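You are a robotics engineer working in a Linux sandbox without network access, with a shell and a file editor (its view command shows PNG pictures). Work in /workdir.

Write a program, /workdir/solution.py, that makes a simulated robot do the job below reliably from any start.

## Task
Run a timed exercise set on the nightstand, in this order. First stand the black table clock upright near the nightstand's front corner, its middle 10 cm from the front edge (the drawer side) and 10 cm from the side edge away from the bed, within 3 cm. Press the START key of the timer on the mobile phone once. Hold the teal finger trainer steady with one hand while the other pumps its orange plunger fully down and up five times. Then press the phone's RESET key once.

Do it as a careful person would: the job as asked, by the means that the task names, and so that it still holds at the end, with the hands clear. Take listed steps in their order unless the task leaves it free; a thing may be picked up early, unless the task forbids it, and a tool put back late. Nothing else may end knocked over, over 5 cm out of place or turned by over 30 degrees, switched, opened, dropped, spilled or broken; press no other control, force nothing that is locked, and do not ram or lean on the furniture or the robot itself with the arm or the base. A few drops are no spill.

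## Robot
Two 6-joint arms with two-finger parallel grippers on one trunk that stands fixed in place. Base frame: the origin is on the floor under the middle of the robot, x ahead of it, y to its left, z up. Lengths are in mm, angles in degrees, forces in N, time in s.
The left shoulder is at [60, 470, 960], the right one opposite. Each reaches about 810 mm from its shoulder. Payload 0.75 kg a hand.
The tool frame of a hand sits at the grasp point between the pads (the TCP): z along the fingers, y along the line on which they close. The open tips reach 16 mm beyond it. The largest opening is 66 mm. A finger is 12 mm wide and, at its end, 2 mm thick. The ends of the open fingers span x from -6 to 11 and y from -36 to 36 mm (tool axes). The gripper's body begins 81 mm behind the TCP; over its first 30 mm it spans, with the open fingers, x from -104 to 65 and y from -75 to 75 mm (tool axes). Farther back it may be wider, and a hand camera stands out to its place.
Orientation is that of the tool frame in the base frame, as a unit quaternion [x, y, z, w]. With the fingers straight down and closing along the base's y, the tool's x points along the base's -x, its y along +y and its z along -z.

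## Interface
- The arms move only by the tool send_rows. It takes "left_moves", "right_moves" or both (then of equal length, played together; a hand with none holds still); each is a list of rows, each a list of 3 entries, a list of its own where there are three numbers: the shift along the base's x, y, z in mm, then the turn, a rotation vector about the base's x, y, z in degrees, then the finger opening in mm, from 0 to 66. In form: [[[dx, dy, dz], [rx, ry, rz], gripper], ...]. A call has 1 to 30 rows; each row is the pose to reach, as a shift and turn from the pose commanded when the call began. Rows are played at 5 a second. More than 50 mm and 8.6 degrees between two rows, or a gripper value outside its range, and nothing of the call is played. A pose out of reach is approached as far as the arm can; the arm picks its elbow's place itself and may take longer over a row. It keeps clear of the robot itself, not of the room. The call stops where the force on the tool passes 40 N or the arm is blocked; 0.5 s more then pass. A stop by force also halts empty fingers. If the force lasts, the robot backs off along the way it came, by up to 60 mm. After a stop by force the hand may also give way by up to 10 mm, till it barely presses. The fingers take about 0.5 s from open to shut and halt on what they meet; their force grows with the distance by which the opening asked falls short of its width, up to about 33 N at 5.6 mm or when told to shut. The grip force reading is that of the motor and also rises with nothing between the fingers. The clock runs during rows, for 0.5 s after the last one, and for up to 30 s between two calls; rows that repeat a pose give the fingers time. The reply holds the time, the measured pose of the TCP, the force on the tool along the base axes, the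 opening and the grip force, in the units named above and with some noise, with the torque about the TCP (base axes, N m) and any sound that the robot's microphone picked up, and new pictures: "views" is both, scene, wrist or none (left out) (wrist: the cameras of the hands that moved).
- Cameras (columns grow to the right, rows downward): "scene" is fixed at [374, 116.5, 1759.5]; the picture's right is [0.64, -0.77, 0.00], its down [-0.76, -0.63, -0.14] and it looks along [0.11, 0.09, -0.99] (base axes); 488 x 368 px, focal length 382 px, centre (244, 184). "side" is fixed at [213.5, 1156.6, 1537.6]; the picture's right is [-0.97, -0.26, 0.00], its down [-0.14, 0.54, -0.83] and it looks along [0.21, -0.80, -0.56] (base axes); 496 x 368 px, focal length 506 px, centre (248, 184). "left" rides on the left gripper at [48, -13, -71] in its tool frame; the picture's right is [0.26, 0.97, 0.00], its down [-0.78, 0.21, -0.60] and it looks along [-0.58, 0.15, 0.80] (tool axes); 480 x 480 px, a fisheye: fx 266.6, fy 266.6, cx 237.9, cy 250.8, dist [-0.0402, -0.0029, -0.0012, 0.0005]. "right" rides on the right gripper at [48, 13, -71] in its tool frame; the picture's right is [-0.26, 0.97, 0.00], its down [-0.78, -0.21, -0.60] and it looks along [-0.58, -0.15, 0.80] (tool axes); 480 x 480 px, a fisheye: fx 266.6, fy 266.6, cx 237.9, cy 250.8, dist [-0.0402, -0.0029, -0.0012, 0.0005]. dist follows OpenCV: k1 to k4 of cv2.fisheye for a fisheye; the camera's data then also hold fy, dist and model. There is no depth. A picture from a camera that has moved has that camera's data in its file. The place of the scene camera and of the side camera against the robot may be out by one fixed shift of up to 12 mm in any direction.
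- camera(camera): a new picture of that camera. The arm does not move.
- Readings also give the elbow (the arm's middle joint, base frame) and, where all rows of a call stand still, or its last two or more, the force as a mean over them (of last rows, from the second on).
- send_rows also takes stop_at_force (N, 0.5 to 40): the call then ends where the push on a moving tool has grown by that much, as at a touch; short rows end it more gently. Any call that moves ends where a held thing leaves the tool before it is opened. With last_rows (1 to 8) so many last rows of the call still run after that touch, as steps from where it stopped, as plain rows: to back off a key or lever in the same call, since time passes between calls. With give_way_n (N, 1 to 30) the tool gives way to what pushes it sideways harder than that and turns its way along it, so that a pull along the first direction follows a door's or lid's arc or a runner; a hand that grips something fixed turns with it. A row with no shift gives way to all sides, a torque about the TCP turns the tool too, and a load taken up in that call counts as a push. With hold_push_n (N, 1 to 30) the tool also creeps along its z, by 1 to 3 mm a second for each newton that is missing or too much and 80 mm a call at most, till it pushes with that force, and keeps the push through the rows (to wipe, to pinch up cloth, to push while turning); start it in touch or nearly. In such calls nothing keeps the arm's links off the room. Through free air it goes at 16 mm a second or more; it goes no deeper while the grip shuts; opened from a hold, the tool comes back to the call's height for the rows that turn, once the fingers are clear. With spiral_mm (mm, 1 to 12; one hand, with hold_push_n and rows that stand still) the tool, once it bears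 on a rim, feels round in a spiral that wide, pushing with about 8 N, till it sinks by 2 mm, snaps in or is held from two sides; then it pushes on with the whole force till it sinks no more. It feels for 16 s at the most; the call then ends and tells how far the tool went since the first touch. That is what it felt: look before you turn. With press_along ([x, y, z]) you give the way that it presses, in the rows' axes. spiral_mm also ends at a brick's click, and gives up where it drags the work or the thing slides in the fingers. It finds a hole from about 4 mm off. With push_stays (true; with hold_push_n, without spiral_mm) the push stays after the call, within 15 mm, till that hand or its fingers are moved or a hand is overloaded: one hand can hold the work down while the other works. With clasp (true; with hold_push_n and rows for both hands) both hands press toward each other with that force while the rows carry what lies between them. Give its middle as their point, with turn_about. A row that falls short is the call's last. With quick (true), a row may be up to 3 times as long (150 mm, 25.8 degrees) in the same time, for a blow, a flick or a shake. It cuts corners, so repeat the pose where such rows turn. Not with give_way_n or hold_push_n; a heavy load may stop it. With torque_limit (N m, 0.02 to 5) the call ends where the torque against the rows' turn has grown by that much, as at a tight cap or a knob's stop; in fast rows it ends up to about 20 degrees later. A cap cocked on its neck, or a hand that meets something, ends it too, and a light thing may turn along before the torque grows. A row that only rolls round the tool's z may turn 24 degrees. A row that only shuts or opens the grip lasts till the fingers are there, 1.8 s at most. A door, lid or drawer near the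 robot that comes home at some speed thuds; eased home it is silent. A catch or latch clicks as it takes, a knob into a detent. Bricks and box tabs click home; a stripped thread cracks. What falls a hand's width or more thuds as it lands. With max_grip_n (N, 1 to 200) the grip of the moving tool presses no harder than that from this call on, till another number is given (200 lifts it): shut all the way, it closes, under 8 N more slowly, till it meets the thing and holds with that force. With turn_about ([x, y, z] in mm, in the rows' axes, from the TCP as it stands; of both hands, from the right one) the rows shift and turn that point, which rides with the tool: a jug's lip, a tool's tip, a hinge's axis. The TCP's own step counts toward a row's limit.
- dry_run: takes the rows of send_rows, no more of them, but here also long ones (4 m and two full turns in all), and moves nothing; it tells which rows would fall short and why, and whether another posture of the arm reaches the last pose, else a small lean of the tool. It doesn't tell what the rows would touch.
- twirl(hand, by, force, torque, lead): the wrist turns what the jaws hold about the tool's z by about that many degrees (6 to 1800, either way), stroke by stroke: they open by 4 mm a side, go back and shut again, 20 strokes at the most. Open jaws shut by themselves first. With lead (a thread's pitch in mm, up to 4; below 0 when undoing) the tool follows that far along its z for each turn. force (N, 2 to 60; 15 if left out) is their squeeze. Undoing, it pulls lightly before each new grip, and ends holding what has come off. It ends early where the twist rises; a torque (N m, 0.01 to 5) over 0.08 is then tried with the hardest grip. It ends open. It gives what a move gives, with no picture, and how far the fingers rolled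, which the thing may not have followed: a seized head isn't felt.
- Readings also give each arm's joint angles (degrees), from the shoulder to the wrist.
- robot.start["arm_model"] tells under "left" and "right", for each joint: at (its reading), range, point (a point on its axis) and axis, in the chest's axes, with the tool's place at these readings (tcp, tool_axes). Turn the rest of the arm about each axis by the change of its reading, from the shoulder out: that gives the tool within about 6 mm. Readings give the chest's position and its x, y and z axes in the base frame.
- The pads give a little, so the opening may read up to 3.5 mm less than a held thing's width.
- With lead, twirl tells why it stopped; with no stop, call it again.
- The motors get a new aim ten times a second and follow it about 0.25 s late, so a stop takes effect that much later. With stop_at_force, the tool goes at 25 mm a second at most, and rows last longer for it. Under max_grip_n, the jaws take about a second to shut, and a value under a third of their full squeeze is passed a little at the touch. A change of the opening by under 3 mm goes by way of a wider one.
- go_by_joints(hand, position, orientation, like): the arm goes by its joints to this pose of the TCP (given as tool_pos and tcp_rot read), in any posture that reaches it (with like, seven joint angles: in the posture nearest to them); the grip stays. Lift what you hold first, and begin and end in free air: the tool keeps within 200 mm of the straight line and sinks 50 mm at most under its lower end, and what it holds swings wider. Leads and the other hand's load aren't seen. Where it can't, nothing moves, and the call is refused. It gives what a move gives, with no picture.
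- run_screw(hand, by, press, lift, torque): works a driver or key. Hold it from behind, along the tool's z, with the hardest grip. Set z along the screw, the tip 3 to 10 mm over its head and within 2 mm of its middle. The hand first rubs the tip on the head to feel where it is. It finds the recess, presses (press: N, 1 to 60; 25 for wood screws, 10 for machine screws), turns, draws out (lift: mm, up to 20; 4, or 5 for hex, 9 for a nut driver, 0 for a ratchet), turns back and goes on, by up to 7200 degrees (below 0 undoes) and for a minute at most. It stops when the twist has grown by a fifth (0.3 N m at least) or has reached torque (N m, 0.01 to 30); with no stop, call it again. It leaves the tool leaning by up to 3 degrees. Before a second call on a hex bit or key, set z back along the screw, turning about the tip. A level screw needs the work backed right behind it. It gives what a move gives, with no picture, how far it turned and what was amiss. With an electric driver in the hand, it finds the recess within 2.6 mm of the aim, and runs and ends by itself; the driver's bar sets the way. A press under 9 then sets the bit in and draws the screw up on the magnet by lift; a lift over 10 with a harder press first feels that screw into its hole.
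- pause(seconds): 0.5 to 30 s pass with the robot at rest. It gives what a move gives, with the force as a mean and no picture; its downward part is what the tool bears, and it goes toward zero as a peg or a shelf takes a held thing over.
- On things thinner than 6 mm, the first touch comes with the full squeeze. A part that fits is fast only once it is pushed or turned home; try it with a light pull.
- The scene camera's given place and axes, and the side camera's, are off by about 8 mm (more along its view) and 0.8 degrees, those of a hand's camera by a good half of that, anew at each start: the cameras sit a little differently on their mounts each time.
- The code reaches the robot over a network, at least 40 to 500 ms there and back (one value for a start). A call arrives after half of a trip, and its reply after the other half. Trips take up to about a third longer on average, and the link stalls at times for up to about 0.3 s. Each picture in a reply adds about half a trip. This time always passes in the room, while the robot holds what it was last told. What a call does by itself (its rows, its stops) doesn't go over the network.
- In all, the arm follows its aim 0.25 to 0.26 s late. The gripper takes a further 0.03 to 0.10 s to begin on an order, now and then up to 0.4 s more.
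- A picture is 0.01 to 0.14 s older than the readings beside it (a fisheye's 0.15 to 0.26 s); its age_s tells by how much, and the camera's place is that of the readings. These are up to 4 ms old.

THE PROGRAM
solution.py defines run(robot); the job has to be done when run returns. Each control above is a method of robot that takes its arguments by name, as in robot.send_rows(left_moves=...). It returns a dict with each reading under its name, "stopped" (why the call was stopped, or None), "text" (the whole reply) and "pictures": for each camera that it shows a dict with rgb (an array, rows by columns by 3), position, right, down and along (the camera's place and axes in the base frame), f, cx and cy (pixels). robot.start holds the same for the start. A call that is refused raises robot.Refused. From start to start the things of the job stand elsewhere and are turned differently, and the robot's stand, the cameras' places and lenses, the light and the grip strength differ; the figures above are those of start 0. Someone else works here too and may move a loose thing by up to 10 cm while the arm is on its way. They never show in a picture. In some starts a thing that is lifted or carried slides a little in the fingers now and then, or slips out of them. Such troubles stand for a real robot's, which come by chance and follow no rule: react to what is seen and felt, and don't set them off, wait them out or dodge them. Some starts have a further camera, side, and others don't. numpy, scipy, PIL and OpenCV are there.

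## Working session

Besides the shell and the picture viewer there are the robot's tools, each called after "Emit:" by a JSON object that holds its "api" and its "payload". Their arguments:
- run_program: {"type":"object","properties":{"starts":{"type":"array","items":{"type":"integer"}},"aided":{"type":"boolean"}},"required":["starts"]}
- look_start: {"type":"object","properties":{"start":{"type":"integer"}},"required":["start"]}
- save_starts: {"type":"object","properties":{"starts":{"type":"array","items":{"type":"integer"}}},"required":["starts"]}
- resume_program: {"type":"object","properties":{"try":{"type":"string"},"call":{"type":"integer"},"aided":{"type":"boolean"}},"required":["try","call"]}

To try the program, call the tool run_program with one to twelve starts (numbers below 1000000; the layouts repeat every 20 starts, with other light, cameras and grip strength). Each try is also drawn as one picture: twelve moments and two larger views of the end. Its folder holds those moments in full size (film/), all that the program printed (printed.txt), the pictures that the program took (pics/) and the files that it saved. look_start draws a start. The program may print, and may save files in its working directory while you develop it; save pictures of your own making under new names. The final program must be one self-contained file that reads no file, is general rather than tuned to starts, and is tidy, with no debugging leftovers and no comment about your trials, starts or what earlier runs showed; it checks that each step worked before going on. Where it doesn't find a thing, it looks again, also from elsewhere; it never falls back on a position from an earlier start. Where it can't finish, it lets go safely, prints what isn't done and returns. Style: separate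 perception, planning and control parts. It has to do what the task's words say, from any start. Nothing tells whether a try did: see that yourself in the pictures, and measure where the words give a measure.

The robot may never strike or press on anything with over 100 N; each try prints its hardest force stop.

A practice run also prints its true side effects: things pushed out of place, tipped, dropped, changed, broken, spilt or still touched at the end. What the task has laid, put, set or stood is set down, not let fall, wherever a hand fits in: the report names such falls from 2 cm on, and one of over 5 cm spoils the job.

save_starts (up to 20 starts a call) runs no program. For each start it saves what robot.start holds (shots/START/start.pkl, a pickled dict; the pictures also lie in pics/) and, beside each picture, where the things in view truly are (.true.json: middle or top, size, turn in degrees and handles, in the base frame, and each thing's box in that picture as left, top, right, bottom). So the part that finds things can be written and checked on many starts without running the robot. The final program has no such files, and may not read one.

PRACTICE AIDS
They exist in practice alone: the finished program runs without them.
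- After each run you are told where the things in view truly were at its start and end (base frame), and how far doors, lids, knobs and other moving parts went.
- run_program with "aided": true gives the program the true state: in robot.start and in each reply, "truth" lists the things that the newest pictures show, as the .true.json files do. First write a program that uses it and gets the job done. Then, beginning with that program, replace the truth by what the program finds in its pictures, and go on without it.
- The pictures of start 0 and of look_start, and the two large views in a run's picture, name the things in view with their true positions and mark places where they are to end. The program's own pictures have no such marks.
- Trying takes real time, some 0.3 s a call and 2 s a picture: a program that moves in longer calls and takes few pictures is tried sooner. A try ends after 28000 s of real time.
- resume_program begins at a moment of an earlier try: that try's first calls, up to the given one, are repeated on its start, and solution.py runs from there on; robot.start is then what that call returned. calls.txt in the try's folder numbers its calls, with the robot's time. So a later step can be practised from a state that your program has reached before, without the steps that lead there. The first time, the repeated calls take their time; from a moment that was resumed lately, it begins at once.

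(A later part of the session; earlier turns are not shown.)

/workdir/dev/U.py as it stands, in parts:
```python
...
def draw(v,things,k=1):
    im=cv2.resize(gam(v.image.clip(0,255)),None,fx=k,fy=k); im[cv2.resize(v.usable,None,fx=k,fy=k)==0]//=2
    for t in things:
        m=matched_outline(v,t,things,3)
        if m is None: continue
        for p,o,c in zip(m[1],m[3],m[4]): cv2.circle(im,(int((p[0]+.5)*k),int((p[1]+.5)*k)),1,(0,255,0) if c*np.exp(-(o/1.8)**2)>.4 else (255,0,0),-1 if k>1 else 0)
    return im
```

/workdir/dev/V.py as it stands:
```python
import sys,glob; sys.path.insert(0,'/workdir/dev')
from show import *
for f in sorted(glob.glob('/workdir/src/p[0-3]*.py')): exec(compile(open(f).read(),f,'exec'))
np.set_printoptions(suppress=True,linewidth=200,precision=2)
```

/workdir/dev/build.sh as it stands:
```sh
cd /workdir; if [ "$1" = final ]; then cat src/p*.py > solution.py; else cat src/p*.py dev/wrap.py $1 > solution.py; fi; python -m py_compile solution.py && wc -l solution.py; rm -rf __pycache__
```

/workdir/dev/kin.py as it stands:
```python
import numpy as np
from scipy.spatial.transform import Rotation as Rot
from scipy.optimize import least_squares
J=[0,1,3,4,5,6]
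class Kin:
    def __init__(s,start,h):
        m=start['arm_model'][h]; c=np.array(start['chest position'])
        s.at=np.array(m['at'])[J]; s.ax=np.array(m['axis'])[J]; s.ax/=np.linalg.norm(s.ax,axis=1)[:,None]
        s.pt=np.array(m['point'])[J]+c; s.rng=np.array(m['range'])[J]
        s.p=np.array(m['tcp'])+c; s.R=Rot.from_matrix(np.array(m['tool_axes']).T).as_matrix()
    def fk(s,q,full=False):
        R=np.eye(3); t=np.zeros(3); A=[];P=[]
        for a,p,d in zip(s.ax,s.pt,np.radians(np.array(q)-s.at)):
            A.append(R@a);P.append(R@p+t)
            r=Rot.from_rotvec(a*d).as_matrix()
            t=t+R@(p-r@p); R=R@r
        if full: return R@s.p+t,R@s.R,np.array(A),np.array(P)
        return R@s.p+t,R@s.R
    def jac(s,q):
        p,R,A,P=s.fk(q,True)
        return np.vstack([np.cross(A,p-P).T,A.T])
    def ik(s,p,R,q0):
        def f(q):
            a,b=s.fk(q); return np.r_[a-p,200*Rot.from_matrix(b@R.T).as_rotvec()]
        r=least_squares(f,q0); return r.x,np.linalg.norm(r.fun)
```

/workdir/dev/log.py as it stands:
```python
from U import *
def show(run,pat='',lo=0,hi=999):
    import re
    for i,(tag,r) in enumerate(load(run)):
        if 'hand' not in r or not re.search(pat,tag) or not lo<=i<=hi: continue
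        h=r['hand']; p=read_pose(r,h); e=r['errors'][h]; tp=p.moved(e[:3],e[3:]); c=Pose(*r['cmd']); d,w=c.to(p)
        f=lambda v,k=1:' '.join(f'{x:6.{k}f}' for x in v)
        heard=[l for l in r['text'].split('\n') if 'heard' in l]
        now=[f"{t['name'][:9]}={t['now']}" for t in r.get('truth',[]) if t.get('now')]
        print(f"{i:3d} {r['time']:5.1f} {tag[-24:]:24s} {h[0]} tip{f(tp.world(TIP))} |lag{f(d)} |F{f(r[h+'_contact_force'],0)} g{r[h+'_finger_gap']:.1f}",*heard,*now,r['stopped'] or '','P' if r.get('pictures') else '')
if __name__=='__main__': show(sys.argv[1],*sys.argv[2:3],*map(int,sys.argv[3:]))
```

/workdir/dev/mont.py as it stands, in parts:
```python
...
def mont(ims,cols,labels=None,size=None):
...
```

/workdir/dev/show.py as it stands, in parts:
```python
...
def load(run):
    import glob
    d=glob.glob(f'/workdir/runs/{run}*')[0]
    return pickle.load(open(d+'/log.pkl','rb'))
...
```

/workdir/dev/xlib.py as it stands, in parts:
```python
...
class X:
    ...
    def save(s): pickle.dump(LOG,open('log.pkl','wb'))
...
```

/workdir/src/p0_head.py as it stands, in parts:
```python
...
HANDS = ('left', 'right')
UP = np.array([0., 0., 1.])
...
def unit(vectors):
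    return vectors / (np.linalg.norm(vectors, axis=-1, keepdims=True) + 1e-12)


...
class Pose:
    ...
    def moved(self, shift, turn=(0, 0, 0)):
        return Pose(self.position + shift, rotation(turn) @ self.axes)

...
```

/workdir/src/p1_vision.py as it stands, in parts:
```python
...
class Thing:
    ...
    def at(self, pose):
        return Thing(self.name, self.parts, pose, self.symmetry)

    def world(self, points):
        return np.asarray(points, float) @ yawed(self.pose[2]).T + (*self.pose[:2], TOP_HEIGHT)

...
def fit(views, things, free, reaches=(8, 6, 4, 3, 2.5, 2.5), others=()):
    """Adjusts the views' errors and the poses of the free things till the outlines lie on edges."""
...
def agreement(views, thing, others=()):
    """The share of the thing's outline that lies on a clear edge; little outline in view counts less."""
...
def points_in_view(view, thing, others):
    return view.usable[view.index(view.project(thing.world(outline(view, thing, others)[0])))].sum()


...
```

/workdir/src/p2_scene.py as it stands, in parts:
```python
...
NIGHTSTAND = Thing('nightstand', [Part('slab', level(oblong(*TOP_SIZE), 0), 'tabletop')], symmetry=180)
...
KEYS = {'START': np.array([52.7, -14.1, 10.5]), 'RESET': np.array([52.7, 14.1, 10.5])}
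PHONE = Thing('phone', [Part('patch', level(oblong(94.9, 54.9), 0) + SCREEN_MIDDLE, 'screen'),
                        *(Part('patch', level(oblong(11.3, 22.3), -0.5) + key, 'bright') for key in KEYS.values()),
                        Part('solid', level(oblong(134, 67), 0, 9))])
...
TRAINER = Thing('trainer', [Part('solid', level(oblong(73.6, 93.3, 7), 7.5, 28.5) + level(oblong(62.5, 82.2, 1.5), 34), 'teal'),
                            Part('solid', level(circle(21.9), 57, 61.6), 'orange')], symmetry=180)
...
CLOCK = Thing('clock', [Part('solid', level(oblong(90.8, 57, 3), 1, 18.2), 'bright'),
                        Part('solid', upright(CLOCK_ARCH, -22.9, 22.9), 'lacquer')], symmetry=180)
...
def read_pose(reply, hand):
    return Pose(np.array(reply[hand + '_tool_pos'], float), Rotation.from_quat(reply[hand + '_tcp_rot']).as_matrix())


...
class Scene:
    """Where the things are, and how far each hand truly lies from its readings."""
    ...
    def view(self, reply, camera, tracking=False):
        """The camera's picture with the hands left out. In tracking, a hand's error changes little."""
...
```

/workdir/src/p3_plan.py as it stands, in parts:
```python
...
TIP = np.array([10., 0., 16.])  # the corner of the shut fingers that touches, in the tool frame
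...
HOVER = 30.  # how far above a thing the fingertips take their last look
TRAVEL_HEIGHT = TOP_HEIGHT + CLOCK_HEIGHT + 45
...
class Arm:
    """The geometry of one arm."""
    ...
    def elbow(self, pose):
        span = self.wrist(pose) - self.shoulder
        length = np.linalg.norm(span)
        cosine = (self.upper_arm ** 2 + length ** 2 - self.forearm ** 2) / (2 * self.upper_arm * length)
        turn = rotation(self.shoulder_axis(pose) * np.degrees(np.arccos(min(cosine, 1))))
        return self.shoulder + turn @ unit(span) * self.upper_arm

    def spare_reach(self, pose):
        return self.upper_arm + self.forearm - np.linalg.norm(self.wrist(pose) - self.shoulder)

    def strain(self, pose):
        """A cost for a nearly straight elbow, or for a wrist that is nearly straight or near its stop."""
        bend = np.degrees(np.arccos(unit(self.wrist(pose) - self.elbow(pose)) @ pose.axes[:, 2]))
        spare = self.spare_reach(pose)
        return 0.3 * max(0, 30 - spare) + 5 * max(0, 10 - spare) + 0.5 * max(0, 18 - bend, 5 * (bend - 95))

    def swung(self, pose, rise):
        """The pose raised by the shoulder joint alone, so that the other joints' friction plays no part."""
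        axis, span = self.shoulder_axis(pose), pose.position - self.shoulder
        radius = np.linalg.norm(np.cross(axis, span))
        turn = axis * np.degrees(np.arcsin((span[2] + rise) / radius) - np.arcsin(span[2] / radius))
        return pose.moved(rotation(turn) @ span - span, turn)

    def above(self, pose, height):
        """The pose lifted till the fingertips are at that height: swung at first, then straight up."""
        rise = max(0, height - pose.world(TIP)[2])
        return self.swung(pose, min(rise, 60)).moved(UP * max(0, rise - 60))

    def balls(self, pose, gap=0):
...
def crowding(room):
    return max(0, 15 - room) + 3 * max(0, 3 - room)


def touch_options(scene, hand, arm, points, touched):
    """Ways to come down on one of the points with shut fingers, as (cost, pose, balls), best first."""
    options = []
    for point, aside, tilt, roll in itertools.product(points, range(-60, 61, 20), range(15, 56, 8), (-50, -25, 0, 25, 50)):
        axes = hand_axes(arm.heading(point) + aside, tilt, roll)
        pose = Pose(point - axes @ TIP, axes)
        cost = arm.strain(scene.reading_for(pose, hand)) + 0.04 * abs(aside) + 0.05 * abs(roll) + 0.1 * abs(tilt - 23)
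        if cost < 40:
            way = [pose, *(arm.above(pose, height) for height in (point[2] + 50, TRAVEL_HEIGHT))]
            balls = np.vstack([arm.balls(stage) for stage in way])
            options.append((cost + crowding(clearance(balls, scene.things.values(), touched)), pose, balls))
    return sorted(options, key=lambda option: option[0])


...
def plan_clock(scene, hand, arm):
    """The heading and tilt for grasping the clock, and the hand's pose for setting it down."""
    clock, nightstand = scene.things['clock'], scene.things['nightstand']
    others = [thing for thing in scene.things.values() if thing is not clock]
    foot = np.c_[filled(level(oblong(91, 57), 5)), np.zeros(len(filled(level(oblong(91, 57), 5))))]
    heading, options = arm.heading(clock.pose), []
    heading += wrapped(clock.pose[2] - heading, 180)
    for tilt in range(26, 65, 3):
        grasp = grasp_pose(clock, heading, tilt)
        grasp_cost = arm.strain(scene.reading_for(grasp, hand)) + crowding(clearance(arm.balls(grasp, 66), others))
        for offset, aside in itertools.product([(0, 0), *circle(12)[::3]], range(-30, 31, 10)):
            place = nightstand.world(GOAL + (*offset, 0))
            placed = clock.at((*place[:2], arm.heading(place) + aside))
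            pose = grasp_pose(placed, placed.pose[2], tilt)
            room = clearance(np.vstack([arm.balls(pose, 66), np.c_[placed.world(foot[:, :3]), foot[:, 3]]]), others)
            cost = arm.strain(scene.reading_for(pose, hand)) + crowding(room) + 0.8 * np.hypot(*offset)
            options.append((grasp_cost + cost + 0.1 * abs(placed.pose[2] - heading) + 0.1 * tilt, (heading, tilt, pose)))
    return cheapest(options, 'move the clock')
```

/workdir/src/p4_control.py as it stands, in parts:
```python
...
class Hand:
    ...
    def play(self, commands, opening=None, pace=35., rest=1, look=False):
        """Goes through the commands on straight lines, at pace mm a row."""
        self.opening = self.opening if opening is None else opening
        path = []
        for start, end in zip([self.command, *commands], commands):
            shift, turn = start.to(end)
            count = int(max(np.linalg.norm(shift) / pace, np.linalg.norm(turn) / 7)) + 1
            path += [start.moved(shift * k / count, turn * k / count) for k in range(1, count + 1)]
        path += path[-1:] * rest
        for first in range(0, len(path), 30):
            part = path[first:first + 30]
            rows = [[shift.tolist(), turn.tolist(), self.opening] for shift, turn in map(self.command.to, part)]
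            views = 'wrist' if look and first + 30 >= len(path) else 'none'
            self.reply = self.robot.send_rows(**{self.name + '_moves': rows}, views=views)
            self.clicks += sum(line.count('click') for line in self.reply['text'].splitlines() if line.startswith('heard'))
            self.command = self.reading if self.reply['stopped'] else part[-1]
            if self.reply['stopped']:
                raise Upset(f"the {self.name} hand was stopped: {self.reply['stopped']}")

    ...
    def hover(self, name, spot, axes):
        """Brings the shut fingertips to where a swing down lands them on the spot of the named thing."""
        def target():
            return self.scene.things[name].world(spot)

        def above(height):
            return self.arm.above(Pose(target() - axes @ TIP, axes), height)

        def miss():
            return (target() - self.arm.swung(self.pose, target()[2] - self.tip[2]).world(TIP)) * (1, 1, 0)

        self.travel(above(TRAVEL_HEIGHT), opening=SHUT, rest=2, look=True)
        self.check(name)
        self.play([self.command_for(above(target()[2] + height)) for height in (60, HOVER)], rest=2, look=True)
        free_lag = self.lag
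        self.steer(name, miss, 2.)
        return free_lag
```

```bash
cd /workdir && python - <<'EOF'
p='src/p4_control.py'; s=open(p).read()
s=s.replace("""sum(line.count('click') for line in self.reply['text'].splitlines() if line.startswith('heard'))""","""str(self.reply.get('heard')).count('click')""")
open(p,'w').write(s)
EOF
sh dev/build.sh
```

```text
1007 solution.py
```

Emit:
{"api": "run_program", "payload": {"starts": [0], "aided": true}}

```text
start 0: the program ran to its end; ended at 124 s after 58 calls; force stops 0; side effects: none; picture: runs/007_start0/film.png
truly, at the start (base frame, mm): table clock middle [538.0, -73.0, 802.0], turned -149.0 degrees; nightstand top top [559.0, 262.0, 735.0], turned -135.0 degrees; phone start key middle [600.0, 101.0, 745.0], slid to -0.0 (shut 0.0, open 1.0); finger press trainer middle [503.0, 47.0, 752.0], turned -123.0 degrees; trainer plunger middle [503.0, 47.0, 788.0], slid to -0.0 (shut 0.0, open 15.0); phone reset key middle [620.0, 121.0, 745.0], slid to -0.0 (shut 0.0, open 1.0); mobile phone middle [573.0, 148.0, 740.0], turned -45.0 degrees; bedside lamp switch middle [709.0, 197.0, 782.0], slid to -0.0 (shut 0.0, open 4.0); bedside lamp middle [799.0, 177.0, 1132.0], turned -135.0 degrees
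truly, at the end (base frame, mm): table clock middle [410.0, 132.0, 802.0], turned -130.0 degrees; nightstand top top [559.0, 262.0, 735.0], turned -135.0 degrees; phone start key middle [600.0, 101.0, 745.0], slid to -0.0 (shut 0.0, open 1.0); finger press trainer middle [503.0, 47.0, 752.0], turned -123.0 degrees; trainer plunger middle [503.0, 47.0, 788.0], slid to -0.0 (shut 0.0, open 15.0); phone reset key middle [620.0, 121.0, 745.0], slid to -0.0 (shut 0.0, open 1.0)
truly, parts that move: phone start key slides from 0 (shut) to 1 (open) mm: -0 at the start, -0 to -0 on the way, -0 at the end; trainer plunger slides from 0 (shut) to 15 (open) mm: -0 at the start, -0 to -0 on the way, -0 at the end; phone reset key slides from 0 (shut) to 1 (open) mm: -0 at the start, -0 to -0 on the way, -0 at the end; bedside lamp switch slides from 0 (shut) to 4 (open) mm: -0 at the start, -0 to -0 on the way, -0 at the end; top nightstand drawer slides from 0 (shut) to 330 (open) mm: 0 at the start, 0 to 0 on the way, 0 at the end
Looking again: the phone or a thing beside it is not where it was.
Looking again: the phone or a thing beside it is not where it was.
Looking again: the phone or a thing beside it is not where it was.
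Looking again: the phone or a thing beside it is not where it was.
Traceback (most recent call last):
  File "solution.py", line 1005, in run
    try: _run(Spy(robot))
         ~~~~^^^^^^^^^^^^
  File "solution.py", line 976, in run
    Job(robot).run()
    ~~~~~~~~~~~~~~^^
  File "solution.py", line 969, in run
    self.attempt(self.press_key, 'START')
    ~~~~~~~~~~~~^^^^^^^^^^^^^^^^^^^^^^^^^
  File "solution.py", line 887, in attempt
    raise Failure('too many upsets')
<run_path>.Failure: too many upsets
```

```bash
cd /workdir && python dev/log.py 007_start0 '' 0 36; cat > dev/replay.py <<'EOF'
from U import *
def scene_at(r):
    sc=Scene(); sc.errors=dict(r['errors']); sc.mounts=dict(r['mounts'])
    sc.things={m.name:m.at(r['things'][m.name]) for m in(PHONE,TRAINER,NIGHTSTAND,CLOCK) if m.name in r['things']}; return sc
def overlay(r,h):
    sc=scene_at(r); v=sc.view(r,h,True); th=list(sc.things.values()); fit([v],th,[],(24,16,10,6,4,3))
    return draw(v,th),f"{v.error.round(1)} "+' '.join(f"{t.name[:3]} {agreement([v],t,th):.2f}/{points_in_view(v,t,th)}" for t in th)
if __name__=='__main__':
    L=load(sys.argv[1]); ims=[];lab=[]
    for i in map(int,sys.argv[2:]):
        tag,r=L[i]; im,s=overlay(r,r['hand']); print(i,tag,s); ims.append(im); lab.append(i)
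    save('dev/a.png',mont(ims,min(4,len(ims)),lab))
EOF
```

```text
  1   3.6 calibrate_cameras/travel l tip 304.2  350.5 1058.9 |lag   2.0    0.5    3.3 |F     7     -2      1 g65.9  P
  2   6.8 calibrate_cameras/travel r tip 376.6 -132.1 1070.8 |lag   2.7    3.4   -4.1 |F     6     15      3 g65.8  P
  3   8.7 look_around/travel       l tip 291.2  368.2 1042.3 |lag  -0.2    0.2   -1.2 |F     3      1     -8 g65.9  
  4  11.2 look_around/travel       r tip 334.0  -86.6 1055.2 |lag  -1.7   -1.2    2.1 |F    -9    -13     -9 g65.8  
  9  21.5 clock/grasp_clock/travel r tip 455.6 -118.2  970.8 |lag  -2.4   -0.6    9.0 |F     2      3      7 g65.8  P
 10  23.5 move_clock/grasp_clock   r tip 493.1  -99.8  877.6 |lag  -4.6   -4.1    0.9 |F   -13    -11      3 g65.8  P
 11  26.1 move_clock/grasp_clock   r tip 542.7  -67.7  815.3 |lag  -5.0   -3.8   -0.2 |F   -14    -13      5 g65.8  P
 12  28.3 move_clock/grasp_clock   r tip 543.7  -67.6  815.5 |lag  -4.0   -3.7    0.0 |F    -9    -10      4 g47.6  P
 13  30.9 move_clock               r tip 539.7  -68.8  913.4 |lag  -4.6   -2.1  -35.1 |F    -1     -1    -13 g47.6  P
 14  34.0 move_clock               r tip 419.6  146.3  937.6 |lag  -1.4   -2.2  -11.4 |F   -16    -30     -8 g47.6  P
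 15  36.6 move_clock               r tip 415.6  140.7  844.3 |lag  -3.0   -3.2   -6.3 |F    -2     -4      2 g47.6  P
 16  38.3 move_clock/swing         r tip 414.4  138.6  835.6 |lag  -3.6   -4.3   -8.9 |F   -12    -23     -0 g47.6  
 17  39.8 move_clock/swing         r tip 414.5  138.1  831.4 |lag  -3.1   -4.0   -7.1 |F    -3     -8      1 g47.6  
 18  41.3 move_clock/swing         r tip 414.7  138.1  828.7 |lag  -2.5   -3.3   -3.8 |F     4      6      2 g47.6  
 19  42.9 move_clock/swing         r tip 413.8  136.6  820.5 |lag  -2.9   -3.7   -6.0 |F    -4     -9      1 g47.6  
 20  44.4 move_clock/swing         r tip 413.5  136.0  817.4 |lag  -2.7   -3.4   -3.1 |F    -4     -7      4 g47.6  
 21  45.9 move_clock/swing         r tip 413.4  136.4  817.1 |lag  -2.5   -2.0    2.6 |F    -4     -8      5 g47.6  
 22  47.5 move_clock/swing         r tip 414.0  137.0  817.0 |lag  -1.4   -0.5    8.5 |F    -0      0      9 g47.6  
 23  49.0 move_clock/swing         r tip 413.8  137.2  816.8 |lag  -1.1    0.9   14.3 |F    -9    -14      9 g47.6  
 24  51.6 move_clock               r tip 413.9  137.0  817.0 |lag  -1.0    0.7   14.5 |F    -2     -6     -2 g65.5  P
 25  53.0 clock/look_around/travel l tip 291.8  369.1 1050.7 |lag  -0.4    0.9    7.2 |F    -2      3      6 g65.9  
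 26  56.7 clock/look_around/travel r tip 337.3  -82.3 1047.7 |lag   1.7    3.4   -5.5 |F     9     15      4 g65.5  
 31  67.9 press_key/hover/travel   l tip 615.5   97.4  943.1 |lag   0.0    3.8   -2.0 |F   -21     15     -3 g0.1  P
 32  71.8 look_around/travel       l tip 294.7  369.3 1047.2 |lag   2.7    1.2    3.7 |F    12     -3      4 g65.9  
 33  73.1 look_around/travel       r tip 334.0  -85.6 1049.1 |lag  -1.4    0.2   -4.0 |F    -6     -8     -9 g65.5  
```

```bash
cd /workdir && python dev/replay.py 007_start0 9 10 11 12 13 14 15 31
```

```text
9 move_clock/grasp_clock/travel [ 3.8 -0.5 -2.8 -0.2  0.   0.5] pho 0.79/64 tra 0.66/92 nig 0.80/133 clo 0.72/160
10 move_clock/grasp_clock [ 4.2 -0.8 -1.7 -0.3  0.   0.5] pho 0.80/68 tra 0.60/120 nig 0.69/109 clo 0.76/228
11 move_clock/grasp_clock [ 5.  -0.8 -2.1 -0.3 -0.3  0.6] pho 0.76/65 tra 0.43/156 nig 0.64/31 clo 0.71/214
12 move_clock/grasp_clock [ 4.4 -1.  -2.2 -0.3 -0.3  0.6] pho 0.76/65 tra 0.42/154 nig 0.64/30 clo 0.72/190
13 move_clock [ 4.2 -1.9 -1.7 -0.1  0.3  0.7] pho 0.82/82 tra 0.63/94 nig 0.48/117 clo 0.06/135
14 move_clock [ 3.1  0.9 -3.  -0.8 -0.   0.6] pho 0.56/87 tra 0.54/66 nig 0.24/115 clo 0.00/0
15 move_clock [ 3.6 -0.4 -1.7 -0.4 -0.1  0.5] pho 0.45/100 tra 0.56/92 nig 0.28/85 clo 0.00/0
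31 press_key/hover/travel [-6.1  3.1  1.8  0.9  1.8  0.8] pho 0.36/7 tra 0.00/0 nig 0.63/90 clo 0.00/0
```

View /workdir/dev/a.png

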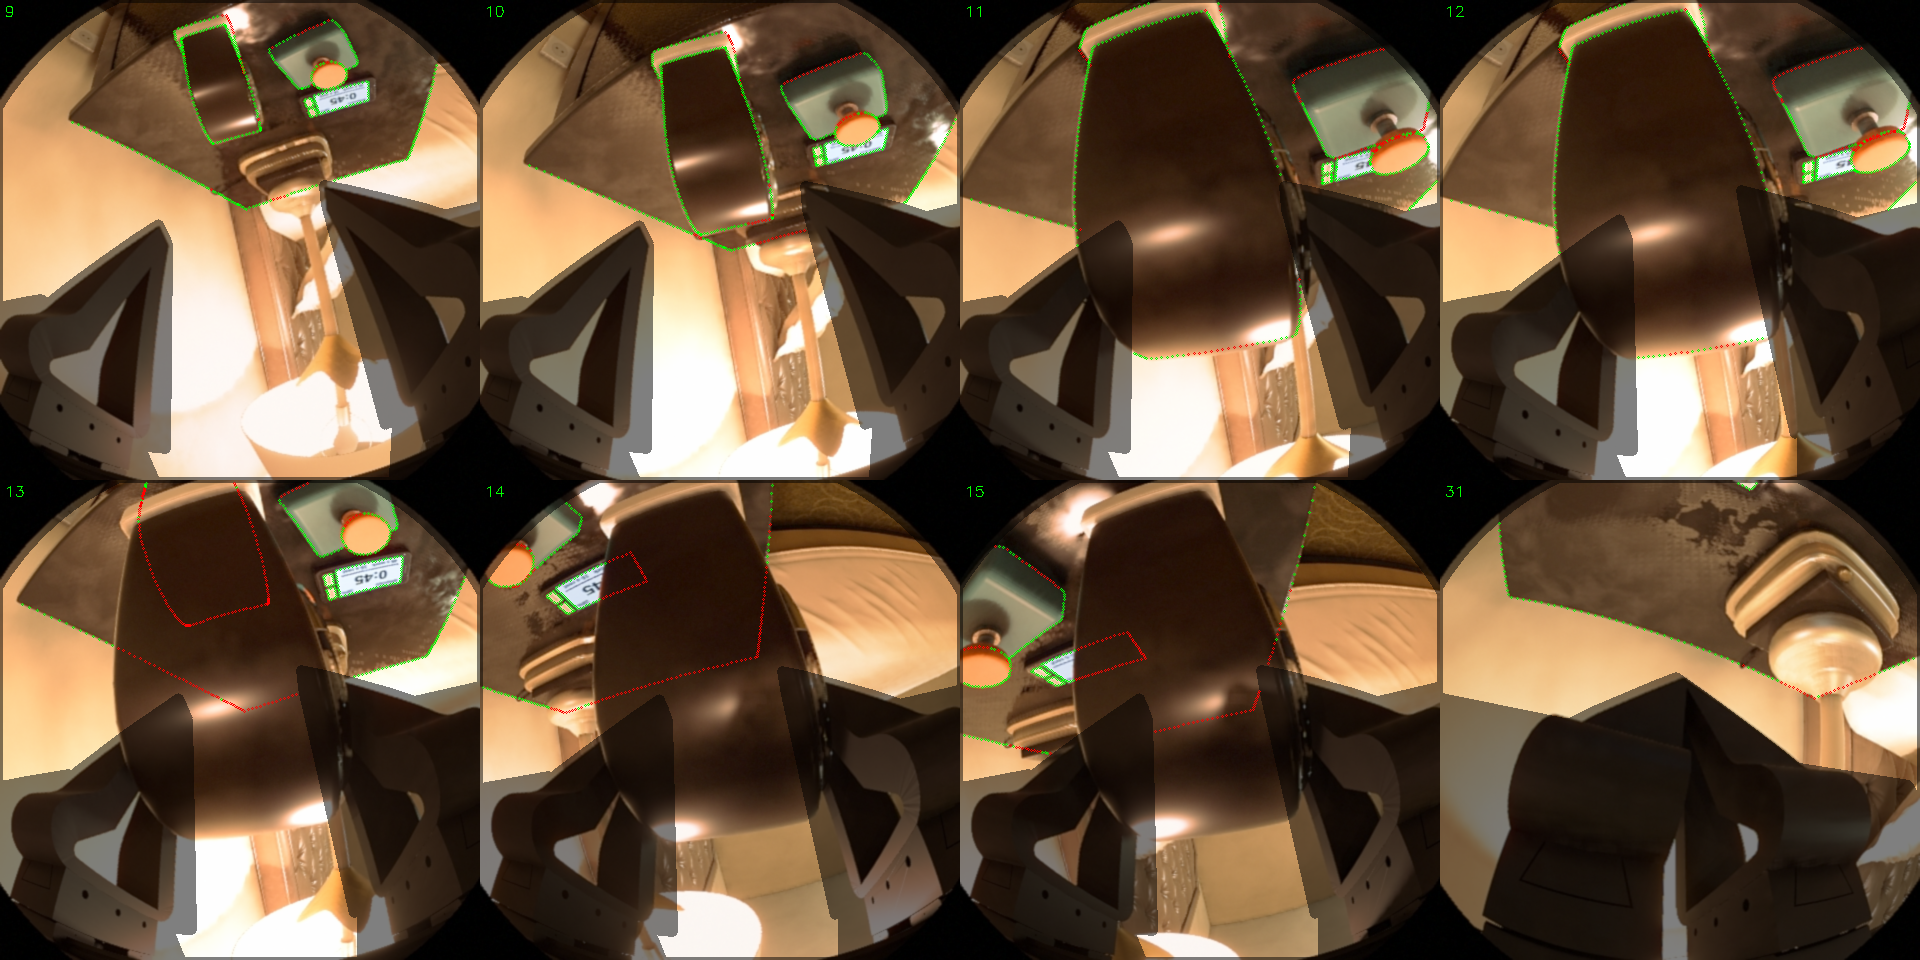

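```bash
cd /workdir && cat > dev/t.py <<'EOF'
from U import *
from kin import Kin,J
for run in sorted(glob.glob('runs/00[5-7]*')):
    L=load(run[5:]); st=L[0][1]; out=[]
    for h in HANDS:
        k=Kin(st,h); T=[]
        for tag,r in L[1:]:
            if h+'_joint angles' in r:
                q=np.array(r[h+'_joint angles'])[J]; Jm=k.jac(q); T.append(Jm[:3].T@np.array(r[h+'_contact_force'])/1000+Jm[3:].T@np.array(r[h+'_wrist_torque']))
        T=np.array(T); out.append(f"{h[0]} {T.min(0).round(1)} {T.max(0).round(1)}")
    print(run[5:],*out)
EOF
python dev/t.py
```

```text
005_start1 l [-0.5 -2.  -3.9 -0.8 -2.3 -0. ] [0.3 4.  5.9 0.3 3.5 0.1] r [-0.9 -2.2 -5.6 -0.8 -3.6 -0.1] [0.3 3.6 5.4 0.5 3.4 0.1]
005_start3 l [-0.8 -2.  -4.1 -0.6 -2.2 -0.1] [0.7 4.1 6.  0.3 4.3 0.1] r [-0.7 -2.9 -5.5 -1.  -3.4 -0.1] [0.6 3.7 4.5 0.2 2.6 0.1]
005_start5 l [-0.8 -2.4 -4.6 -1.  -2.7 -0.1] [0.8 4.2 6.8 0.4 5.3 0. ] r [-0.5 -2.6 -5.7 -0.9 -3.7 -0.1] [0.8 3.4 5.4 0.2 3.3 0.1]
005_start6 l [-0.2 -2.3 -4.  -0.9 -3.1 -0.1] [1.  4.1 5.7 0.3 3.2 0. ] r [-0.9 -2.7 -5.2 -0.9 -3.9 -0. ] [0.7 3.4 5.5 0.4 3.  0.1]
006_start13 l [-1.2 -0.  -3.3 -0.8 -1.4 -0.1] [0.  3.6 5.  0.3 2.6 0.1] r [-1.  -0.7 -5.6 -0.6 -4.  -0.1] [1.8 1.6 5.6 0.4 3.3 0.1]
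006_start14 l [-1.  -0.6 -4.9 -0.9 -2.5 -0. ] [0.4 4.6 6.4 0.4 4.1 0.1] r [-1.1 -1.  -5.2 -0.7 -3.5 -0.1] [1.9 1.8 5.3 0.2 3.1 0.1]
006_start16 l [-0.7 -0.6 -4.8 -0.7 -2.5 -0.1] [0.4 3.7 7.1 0.4 4.9 0.1] r [-0.6 -0.4 -3.4 -0.6 -3.1 -0.1] [2.  3.9 5.1 0.3 2.4 0. ]
006_start17 l [-0.6 -0.5 -5.4 -0.7 -3.2 -0.1] [1.  4.7 6.4 0.5 4.  0.1] r [-1.  -0.9 -5.9 -0.8 -3.9 -0.1] [1.6 1.7 6.2 0.4 3.7 0.1]
006_start18 l [-0.8 -0.  -4.5 -0.7 -2.7 -0.1] [0.2 4.4 6.  0.3 4.7 0.1] r [-0.6 -1.  -6.1 -1.  -3.8 -0.1] [1.5 1.7 6.  0.2 3.4 0. ]
006_start19 l [-1.4 -0.1 -4.  -0.7 -2.3 -0.1] [0.2 4.1 5.  0.3 3.2 0.1] r [-0.9 -0.5 -5.5 -0.7 -3.8 -0.1] [1.8 3.7 4.4 0.3 2.4 0.1]
006_start2 l [-1.1 -0.5 -4.9 -0.9 -2.7 -0. ] [0.2 4.  5.9 0.4 3.9 0. ] r [-0.8 -0.9 -5.1 -0.6 -3.3 -0.1] [1.5 2.9 4.9 0.3 2.5 0.1]
006_start4 l [-1.3 -0.4 -4.7 -0.5 -2.6 -0.1] [0.6 3.1 6.2 0.4 4.1 0.1] r [-0.7 -1.2 -5.  -0.6 -3.5 -0.1] [2.1 4.2 3.6 0.3 2.2 0.1]
006_start7 l [-0.7 -0.2 -4.5 -0.6 -2.6 -0.1] [0.5 4.1 5.7 0.4 3.5 0.1] r [-0.8 -1.7 -5.8 -0.7 -3.6 -0.1] [2.  4.3 4.7 0.4 3.  0.1]
006_start9 l [-0.7 -0.5 -4.4 -0.8 -2.3 -0.1] [0.7 4.4 6.5 0.4 4.8 0.1] r [-0.7 -0.6 -5.5 -0.7 -3.7 -0.1] [2.  3.8 5.4 0.2 2.8 0.1]
007_start0 l [-0.9 -1.3 -3.8 -0.9 -2.5 -0.1] [0.  2.2 6.1 0.9 4.2 0.1] r [-1.  -5.4 -5.3 -0.7 -3.8 -0.2] [2.1 7.7 8.6 0.3 5.5 0.1]
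```

```bash
cd /workdir && cat > dev/t.py <<'EOF'
from U import *
R=[]
for run in sorted(glob.glob('runs/00[5-7]*')):
    L=load(run[5:]); st=L[0][1]
    for h in HANDS:
        a=Arm(st,h); last=None
        for tag,r in L[1:]:
            if h+'_joint angles' in r:
                p=read_pose(r,h)
                if last is not None and np.linalg.norm(p.position-last)<3: continue
                last=p.position; e=np.array(r[h+'_elbow'])-a.shoulder; u=unit(p.position-a.shoulder)
                R.append((a.spare_reach(p),np.linalg.norm(np.cross(e,u)),np.linalg.norm(r[h+'_contact_force']),np.linalg.norm(a.elbow(p)-r[h+'_elbow'])))
R=np.array(R); print('elbow model err',R[:,3].max())
for col,name,bins in((0,'spare',[0,20,30,40,50,70,100,150,250,400]),(1,'lever',[0,100,130,160,190,220,250,280,310])):
    for lo,hi in zip(bins,bins[1:]):
        m=(R[:,col]>=lo)&(R[:,col]<hi)
        if m.any(): print(name,lo,hi,m.sum(),np.percentile(R[m,2],[50,90,100]).round(0))
EOF
python dev/t.py
```

```text
elbow model err 5.959984999024617
spare 20 30 3 [25. 29. 30.]
spare 30 40 13 [26. 28. 36.]
spare 40 50 5 [25. 27. 28.]
spare 50 70 5 [11. 24. 25.]
spare 70 100 23 [20. 22. 23.]
spare 100 150 72 [16. 21. 22.]
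spare 150 250 63 [15. 17. 18.]
spare 250 400 36 [11. 13. 15.]
lever 130 160 1 [30. 30. 30.]
lever 160 190 16 [25. 28. 36.]
lever 190 220 8 [16. 26. 28.]
lever 220 250 35 [20. 22. 23.]
lever 250 280 102 [15. 20. 22.]
lever 280 310 58 [12. 15. 17.]
```

```bash
cd /workdir && python - <<'EOF'
p='src/p3_plan.py'; s=open(p).read()
s=s.replace("0.3 * max(0, 30 - spare) + 5 * max(0, 10 - spare)","0.2 * max(0, 65 - spare) + 0.6 * max(0, 35 - spare) + 5 * max(0, 10 - spare)")
s=s.replace('''        """The pose lifted till the fingertips are at that height: swung at first, then straight up."""
        rise = max(0, height - pose.world(TIP)[2])
        return self.swung(pose, min(rise, 60)).moved(UP * max(0, rise - 60))
''','''        """The pose raised till the fingertips are at that height: swung at first, then drawn back."""
        rise = max(0, height - pose.world(TIP)[2])
        pose = self.swung(pose, min(rise, HOVER))
        return pose.moved(pose.axes[:, 2] * max(0, rise - HOVER) / min(pose.axes[2, 2], -0.6))
''')
s=s.replace("for height in (point[2] + 50, TRAVEL_HEIGHT))]","for height in np.linspace(point[2] + HOVER, TRAVEL_HEIGHT, 4))]")
s=s.replace("range(26, 65, 3)","range(26, 69, 3)").replace("return max(0, 15 - room) + 3 * max(0, 3 - room)","return max(0, 12 - room) + 3 * max(0, 2 - room)")
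open(p,'w').write(s)
p='src/p4_control.py'; s=open(p).read()
s=s.replace("for height in (60, HOVER)]","for height in (HOVER + 30, HOVER)]")
open(p,'w').write(s)
EOF
sh dev/build.sh; python dev/tplan.py | head -24
```

```text
1008 solution.py
0 pick h31(-9) t62 r0 sp157 b21 | put h40(-20) t62 r-0 sp69 b23 off 0 | key h-54(-20) t39 r0 sp68 b26 c16
    hold [22. 33.] h66(21) t47 r50 sp78 b22 c14 | pump h-104(-60) t55 r50 sp64 b62 c3 mutual 33  T 0.3 0.1 1.8
1 pick h31(-14) t68 r0 sp91 b22 | put h44(-20) t68 r0 sp62 b26 off 0 | key h-33(-0) t23 r0 sp76 b36 c27
    hold [ 22. -33.] h37(-21) t55 r-50 sp137 b24 c15 | pump h-89(-40) t23 r0 sp96 b46 c12 mutual 13  T 0.3 0.2 2.0
2 pick h31(-11) t68 r0 sp157 b30 | put h44(-20) t68 r0 sp62 b26 off 0 | key h-33(-0) t23 r0 sp76 b36 c24
    hold [22. 33.] h37(-21) t55 r-50 sp123 b23 c15 | pump h-87(-40) t23 r0 sp102 b45 c1 mutual 13  T 0.3 0.2 1.8
3 pick h31(-8) t41 r0 sp96 b20 | put h31(-30) t41 r0 sp66 b38 off 0 | key h-39(0) t31 r-0 sp62 b30 c17
    hold [22. 33.] h33(-21) t55 r-50 sp160 b26 c15 | pump h-69(-21) t23 r-50 sp57 b47 c9 mutual 16  T 0.3 0.1 2.0
4 pick h31(-12) t68 r0 sp154 b30 | put h44(-20) t68 r0 sp62 b26 off 0 | key h-33(-0) t23 r0 sp76 b36 c27
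    hold [22. 33.] h16(-40) t55 r25 sp97 b41 c13 | pump h-87(-40) t23 r0 sp84 b48 c17 mutual 13  T 0.3 0.2 1.8
5 pick h31(-7) t68 r0 sp92 b18 | put h49(-10) t68 r-0 sp39 b13 off 0 | key h-30(0) t39 r0 sp67 b19 c11
    hold [ 22. -33.] h87(40) t55 r0 sp74 b42 c13 | pump h-4(40) t39 r0 sp84 b41 c3 mutual 18  T 0.3 0.1 1.7
6 pick h31(-18) t68 r0 sp166 b35 | put h47(-20) t68 r0 sp45 b25 off 0 | key h-32(0) t23 r0 sp125 b28 c28
    hold [22. 33.] h41(-21) t55 r-50 sp130 b24 c15 | pump h-88(-40) t23 r0 sp150 b38 c7 mutual 19  T 0.3 0.2 1.8
7 pick h31(-12) t68 r0 sp97 b22 | put h44(-20) t68 r0 sp62 b26 off 0 | key h-33(-0) t23 r0 sp76 b36 c24
    hold [22. 33.] h90(40) t55 r0 sp69 b42 c12 | pump h-46(-0) t23 r-25 sp108 b35 c13 mutual 14  T 0.3 0.2 1.9
8 pick h31(-11) t68 r0 sp137 b27 | put h44(-20) t68 r0 sp62 b26 off 0 | key h-33(-0) t23 r0 sp76 b36 c24
    hold [-22. -33.] h36(-21) t55 r-50 sp103 b23 c14 | pump h-86(-40) t23 r-25 sp87 b47 c16 mutual 13  T 0.3 0.2 1.9
9 pick h31(-9) t62 r0 sp145 b20 | put h40(-20) t62 r-0 sp69 b23 off 0 | key h-34(0) t39 r0 sp78 b17 c26
    hold [-22.  33.] h87(41) t55 r25 sp108 b42 c14 | pump h-48(1) t23 r50 sp69 b42 c12 mutual 19  T 0.3 0.1 2.0
10 pick h31(-11) t68 r0 sp115 b24 | put h44(-20) t68 r0 sp62 b26 off 0 | key h-33(-0) t23 r0 sp76 b36 c27
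    hold [-22. -33.] h38(-21) t55 r-50 sp139 b25 c15 | pump h-88(-40) t15 r0 sp90 b52 c12 mutual 12  T 0.3 0.2 2.0
11 pick h31(-16) t68 r0 sp109 b27 | put h47(-20) t68 r0 sp45 b25 off 0 | key h-32(0) t23 r0 sp125 b28 c33
    hold [22. 33.] h40(-21) t55 r-50 sp129 b24 c15 | pump h-88(-40) t23 r0 sp138 b40 c10 mutual 18  T 0.3 0.2 1.8
```

Emit:
{"api": "run_program", "payload": {"starts": [0], "aided": true}}

```text
start 0: the program ran to its end; ended at 181 s after 98 calls; force stops 0; side effects: none; picture: runs/008_start0/film.png
truly, at the start (base frame, mm): table clock middle [538.0, -73.0, 802.0], turned -149.0 degrees; nightstand top top [559.0, 262.0, 735.0], turned -135.0 degrees; phone start key middle [600.0, 101.0, 745.0], slid to -0.0 (shut 0.0, open 1.0); finger press trainer middle [503.0, 47.0, 752.0], turned -123.0 degrees; trainer plunger middle [503.0, 47.0, 788.0], slid to -0.0 (shut 0.0, open 15.0); phone reset key middle [620.0, 121.0, 745.0], slid to -0.0 (shut 0.0, open 1.0); mobile phone middle [573.0, 148.0, 740.0], turned -45.0 degrees; bedside lamp switch middle [709.0, 197.0, 782.0], slid to -0.0 (shut 0.0, open 4.0); bedside lamp middle [799.0, 177.0, 1132.0], turned -135.0 degrees
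truly, at the end (base frame, mm): table clock middle [412.0, 132.0, 802.0], turned -140.0 degrees; nightstand top top [559.0, 262.0, 735.0], turned -135.0 degrees; phone start key middle [604.0, 98.0, 745.0], slid to -0.0 (shut 0.0, open 1.0); finger press trainer middle [503.0, 47.0, 752.0], turned -123.0 degrees; trainer plunger middle [503.0, 47.0, 788.0], slid to -0.0 (shut 0.0, open 15.0); phone reset key middle [623.0, 118.0, 745.0], slid to -0.0 (shut 0.0, open 1.0)
truly, parts that move: phone start key slides from 0 (shut) to 1 (open) mm: -0 at the start, -0 to -0 on the way, -0 at the end; trainer plunger slides from 0 (shut) to 15 (open) mm: -0 at the start, -0 to -0 on the way, -0 at the end; phone reset key slides from 0 (shut) to 1 (open) mm: -0 at the start, -0 to -0 on the way, -0 at the end; bedside lamp switch slides from 0 (shut) to 4 (open) mm: -0 at the start, -0 to -0 on the way, -0 at the end; top nightstand drawer slides from 0 (shut) to 330 (open) mm: 0 at the start, 0 to 0 on the way, 0 at the end
Looking again: the START key did not click.
Looking again: the START key did not click.
Looking again: the START key did not click.
Looking again: the START key did not click.
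Traceback (most recent call last):
  File "solution.py", line 1006, in run
    try: _run(Spy(robot))
         ~~~~^^^^^^^^^^^^
  File "solution.py", line 977, in run
    Job(robot).run()
    ~~~~~~~~~~~~~~^^
  File "solution.py", line 970, in run
    self.attempt(self.press_key, 'START')
    ~~~~~~~~~~~~^^^^^^^^^^^^^^^^^^^^^^^^^
  File "solution.py", line 888, in attempt
    raise Failure('too many upsets')
<run_path>.Failure: too many upsets
```

```bash
cd /workdir && python dev/log.py 008_start0 '' 9 62
```

```text
  9  21.1 clock/grasp_clock/travel r tip 434.5 -130.0  932.2 |lag  -1.5   -0.3   10.4 |F     2      3      7 g65.8  P
 10  23.1 move_clock/grasp_clock   r tip 483.7 -105.8  859.5 |lag  -3.4   -3.2    3.3 |F   -13     -9      5 g65.8  P
 11  25.6 move_clock/grasp_clock   r tip 547.6  -65.6  814.9 |lag  -3.9   -3.6   -0.4 |F   -12    -11      7 g65.8  P
 12  27.9 move_clock/grasp_clock   r tip 548.3  -65.3  815.1 |lag  -3.3   -3.3   -0.2 |F    -6     -5      6 g47.7  P
 13  30.5 move_clock               r tip 546.3  -64.7  917.6 |lag  -2.9   -0.7  -30.6 |F     5      6    -12 g47.7  P
 14  33.6 move_clock               r tip 353.9   89.6  925.7 |lag  -2.4   -3.0   -7.3 |F    -6    -18      2 g47.7  P
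 15  36.4 move_clock               r tip 418.8  140.8  840.8 |lag  -4.1   -6.4   -9.5 |F    -9    -19      5 g47.7  P
 16  38.0 move_clock/swing         r tip 418.6  140.7  835.0 |lag  -3.9   -5.6   -9.2 |F    -8    -17      6 g47.7  
 17  39.6 move_clock/swing         r tip 418.9  139.4  828.7 |lag  -3.2   -5.9   -9.4 |F    -8    -18      4 g47.7  
 18  41.1 move_clock/swing         r tip 418.8  138.8  824.1 |lag  -2.9   -5.7   -8.0 |F    -7    -16      4 g47.7  
 19  42.6 move_clock/swing         r tip 418.6  138.3  818.2 |lag  -2.7   -5.1   -7.9 |F    -5    -11      5 g47.7  
 20  44.2 move_clock/swing         r tip 418.7  138.5  817.7 |lag  -2.2   -3.9   -2.3 |F    -8    -16      7 g47.7  
 21  45.7 move_clock/swing         r tip 419.1  139.5  817.6 |lag  -1.5   -2.0    3.5 |F    -4     -5      8 g47.7  
 22  47.2 move_clock/swing         r tip 419.3  139.7  817.6 |lag  -0.8   -0.7    9.5 |F    -6    -10      8 g47.7  
 23  48.8 move_clock/swing         r tip 419.6  140.5  817.4 |lag  -0.1    1.1   15.3 |F    -1     -3     10 g47.7  
 24  51.1 move_clock               r tip 419.7  140.4  817.4 |lag  -0.0    1.0   15.3 |F    -0     -4     -0 g65.5  P
 25  52.6 clock/look_around/travel l tip 291.3  369.8 1051.4 |lag  -0.9    1.6    7.9 |F    -4      3      6 g65.9  
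 26  56.1 clock/look_around/travel r tip 334.7  -86.7 1043.3 |lag  -0.8   -0.8   -9.9 |F    -2     -1     -9 g65.5  
 31  66.9 press_key/hover/travel   l tip 535.2  197.4  944.8 |lag  -2.0    2.6   -0.5 |F   -14      6      0 g0.0  P
 32  69.7 press_key/hover          l tip 606.4  103.0  774.2 |lag  -3.1    3.6   -1.4 |F   -18     10      6 g0.0  P
 33  71.2 press_key/hover/steer    l tip 610.0   97.8  774.3 |lag  -3.5    3.4   -2.2 |F   -19     10      5 g0.0  P
 34  73.0 press_key/swing          l tip 603.1   98.9  749.4 |lag  -3.3    0.8    1.7 |F    -5      4      7 g0.0  
 35  74.1 press_key/swing          l tip 603.2   98.9  749.2 |lag  -2.2    0.1    5.6 |F   -18      9      9 g0.0  
 36  75.2 press_key/swing          l tip 603.5   98.8  749.2 |lag  -0.8   -0.6    9.5 |F    -0      1     11 g0.0  
 37  76.4 press_key/swing          l tip 604.3   98.8  748.9 |lag   1.1   -1.2   13.3 |F    -8      5     12 g0.0  
 38  77.5 press_key/swing          l tip 604.5   98.6  748.9 |lag   2.4   -1.9   17.2 |F    -4      4     15 g0.0  
 39  78.6 press_key/swing          l tip 604.8   98.4  748.9 |lag   3.8   -2.8   21.2 |F   -14      8     19 g0.0  
 40  79.8 press_key/swing          l tip 604.5   98.3  749.0 |lag   4.7   -3.6   25.3 |F   -19     11     20 g0.0  
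 41  81.5 press_key/swing          l tip 612.1   94.2  776.9 |lag  -8.4    4.0  -34.1 |F     3     -2     -9 g0.0  P
 42  85.9 look_around/travel       l tip 293.7  367.9 1046.2 |lag   1.5   -0.2    2.7 |F    10      1      1 g65.9  
 43  87.3 look_around/travel       r tip 334.1  -86.3 1050.3 |lag  -1.3   -0.5   -2.8 |F    -4     -7    -10 g65.5  
 48  97.6 press_key/hover/travel   l tip 536.7  195.7  946.5 |lag  -1.6    1.8    1.2 |F   -15      6     -1 g0.0  P
 49 100.3 press_key/hover          l tip 607.2  102.0  775.1 |lag  -3.0    3.3   -0.5 |F   -18     10      6 g0.0  P
 50 101.8 press_key/hover/steer    l tip 611.9   96.2  774.4 |lag  -2.8    2.7   -1.6 |F   -18      9      5 g0.0  P
 51 103.6 press_key/swing          l tip 605.1   99.2  749.2 |lag  -2.2    1.4    2.2 |F    -9      5      7 g0.0  
 52 104.7 press_key/swing          l tip 605.2   99.0  749.1 |lag  -1.0    0.7    6.1 |F   -18     11     12 g0.0  
 53 105.9 press_key/swing          l tip 605.4   98.9  749.0 |lag   0.2   -0.0   10.0 |F   -15      8     10 g0.0  
 54 107.0 press_key/swing          l tip 605.6   98.7  749.0 |lag   1.4   -0.8   14.0 |F   -12      8     12 g0.0  
 55 108.1 press_key/swing          l tip 605.6   98.5  748.9 |lag   2.6   -1.6   17.9 |F    -6      6     15 g0.0  
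 56 109.2 press_key/swing          l tip 606.0   98.4  748.7 |lag   4.1   -2.3   21.7 |F    -4      4     19 g0.0  
 57 110.4 press_key/swing          l tip 606.1   98.3  748.7 |lag   5.4   -3.1   25.7 |F   -19     12     20 g0.0  
 58 112.1 press_key/swing          l tip 613.4   94.2  777.4 |lag  -8.1    4.6  -33.4 |F     2     -1    -10 g0.0  P
 59 116.6 look_around/travel       l tip 294.2  367.6 1046.4 |lag   2.1   -0.4    2.9 |F    12     -3      4 g66.0  
 60 117.9 look_around/travel       r tip 335.4  -86.1 1055.8 |lag  -0.2   -0.5    2.6 |F     2      4      3 g65.5  
```

```bash
cd /workdir && python dev/replay.py 008_start0 31 32 33 41; python - <<'EOF'
import sys; sys.path.insert(0,'dev')
from replay import *
L=load('008_start0')
for i in (32,33,34,41,50,51):
    r=L[i][1]; print(i,r['things']['phone'],PHONE.at(r['things']['phone']).world(KEYS['START']),r['errors']['left'],r['mounts']['left'],[t['centre'] for t in r.get('truth',[]) if 'start' in t['name']])
ims=[]
for i in (33,41):
    im,_=overlay(L[i][1],'left'); ims.append(cv2.resize(im[40:280,130:370],None,fx=3,fy=3))
import subprocess; print(open('runs/008_start0/calls.txt').read()[:10])
a=cv2.imread('dev/a.png')[...,::-1]; save('dev/a.png',mont([a,np.hstack(ims)],1,size=(1920,720))[np.r_[0:480,720:1440]])
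EOF
python dev/log.py 004_start0 | head -3
```

```text
31 press_key/hover/travel [-7.7  2.  -0.1  0.1  1.9 -0.6] pho 0.82/81 tra 0.63/101 nig 0.63/102 clo 0.41/21
32 press_key/hover [-7.   2.8  2.   0.3  2.3 -0.6] pho 0.85/179 tra 0.52/78 nig 0.27/43 clo 0.00/0
33 press_key/hover/steer [-6.5  1.   1.8  0.4  2.  -1. ] pho 0.86/177 tra 0.54/74 nig 0.28/42 clo 0.00/0
41 press_key/swing [-6.4  1.2  1.1  0.6  2.7 -1.5] pho 0.83/173 tra 0.49/74 nig 0.28/43 clo 0.00/0
32 [574.38 151.27 315.07] [601.73 104.07 745.5 ] [-6.68  3.01  1.09  0.14  2.01 -0.75] [-2.4   3.89  6.23 -0.32  0.07  0.74] [[600.0, 101.0, 745.0]]
33 [575.53 149.84 314.59] [602.49 102.41 745.5 ] [-6.52  1.07  2.    0.39  2.09 -1.04] [-2.4   3.89  6.23 -0.32  0.07  0.74] [[600.0, 101.0, 745.0]]
34 [575.98 149.72 314.28] [602.68 102.14 745.5 ] [-6.22  0.65  1.77  0.51  2.1  -1.31] [-2.4   3.89  6.23 -0.32  0.07  0.74] [[600.0, 101.0, 745.0]]
41 [575.98 149.72 314.28] [602.68 102.14 745.5 ] [-6.22  0.65  1.77  0.51  2.1  -1.31] [-2.4   3.89  6.23 -0.32  0.07  0.74] [[601.0, 101.0, 745.0]]
50 [576.33 148.52 314.94] [603.57 101.26 745.5 ] [-6.17  0.32  1.85  0.48  2.24 -1.27] [-2.4   3.89  6.23 -0.32  0.07  0.74] [[601.0, 101.0, 745.0]]
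51 [576.61 148.61 314.82] [603.75 101.28 745.5 ] [-6.05  0.3   1.76  0.55  2.24 -1.41] [-2.4   3.89  6.23 -0.32  0.07  0.74] [[601.0, 101.0, 745.0]]
1 3.6 s se
```

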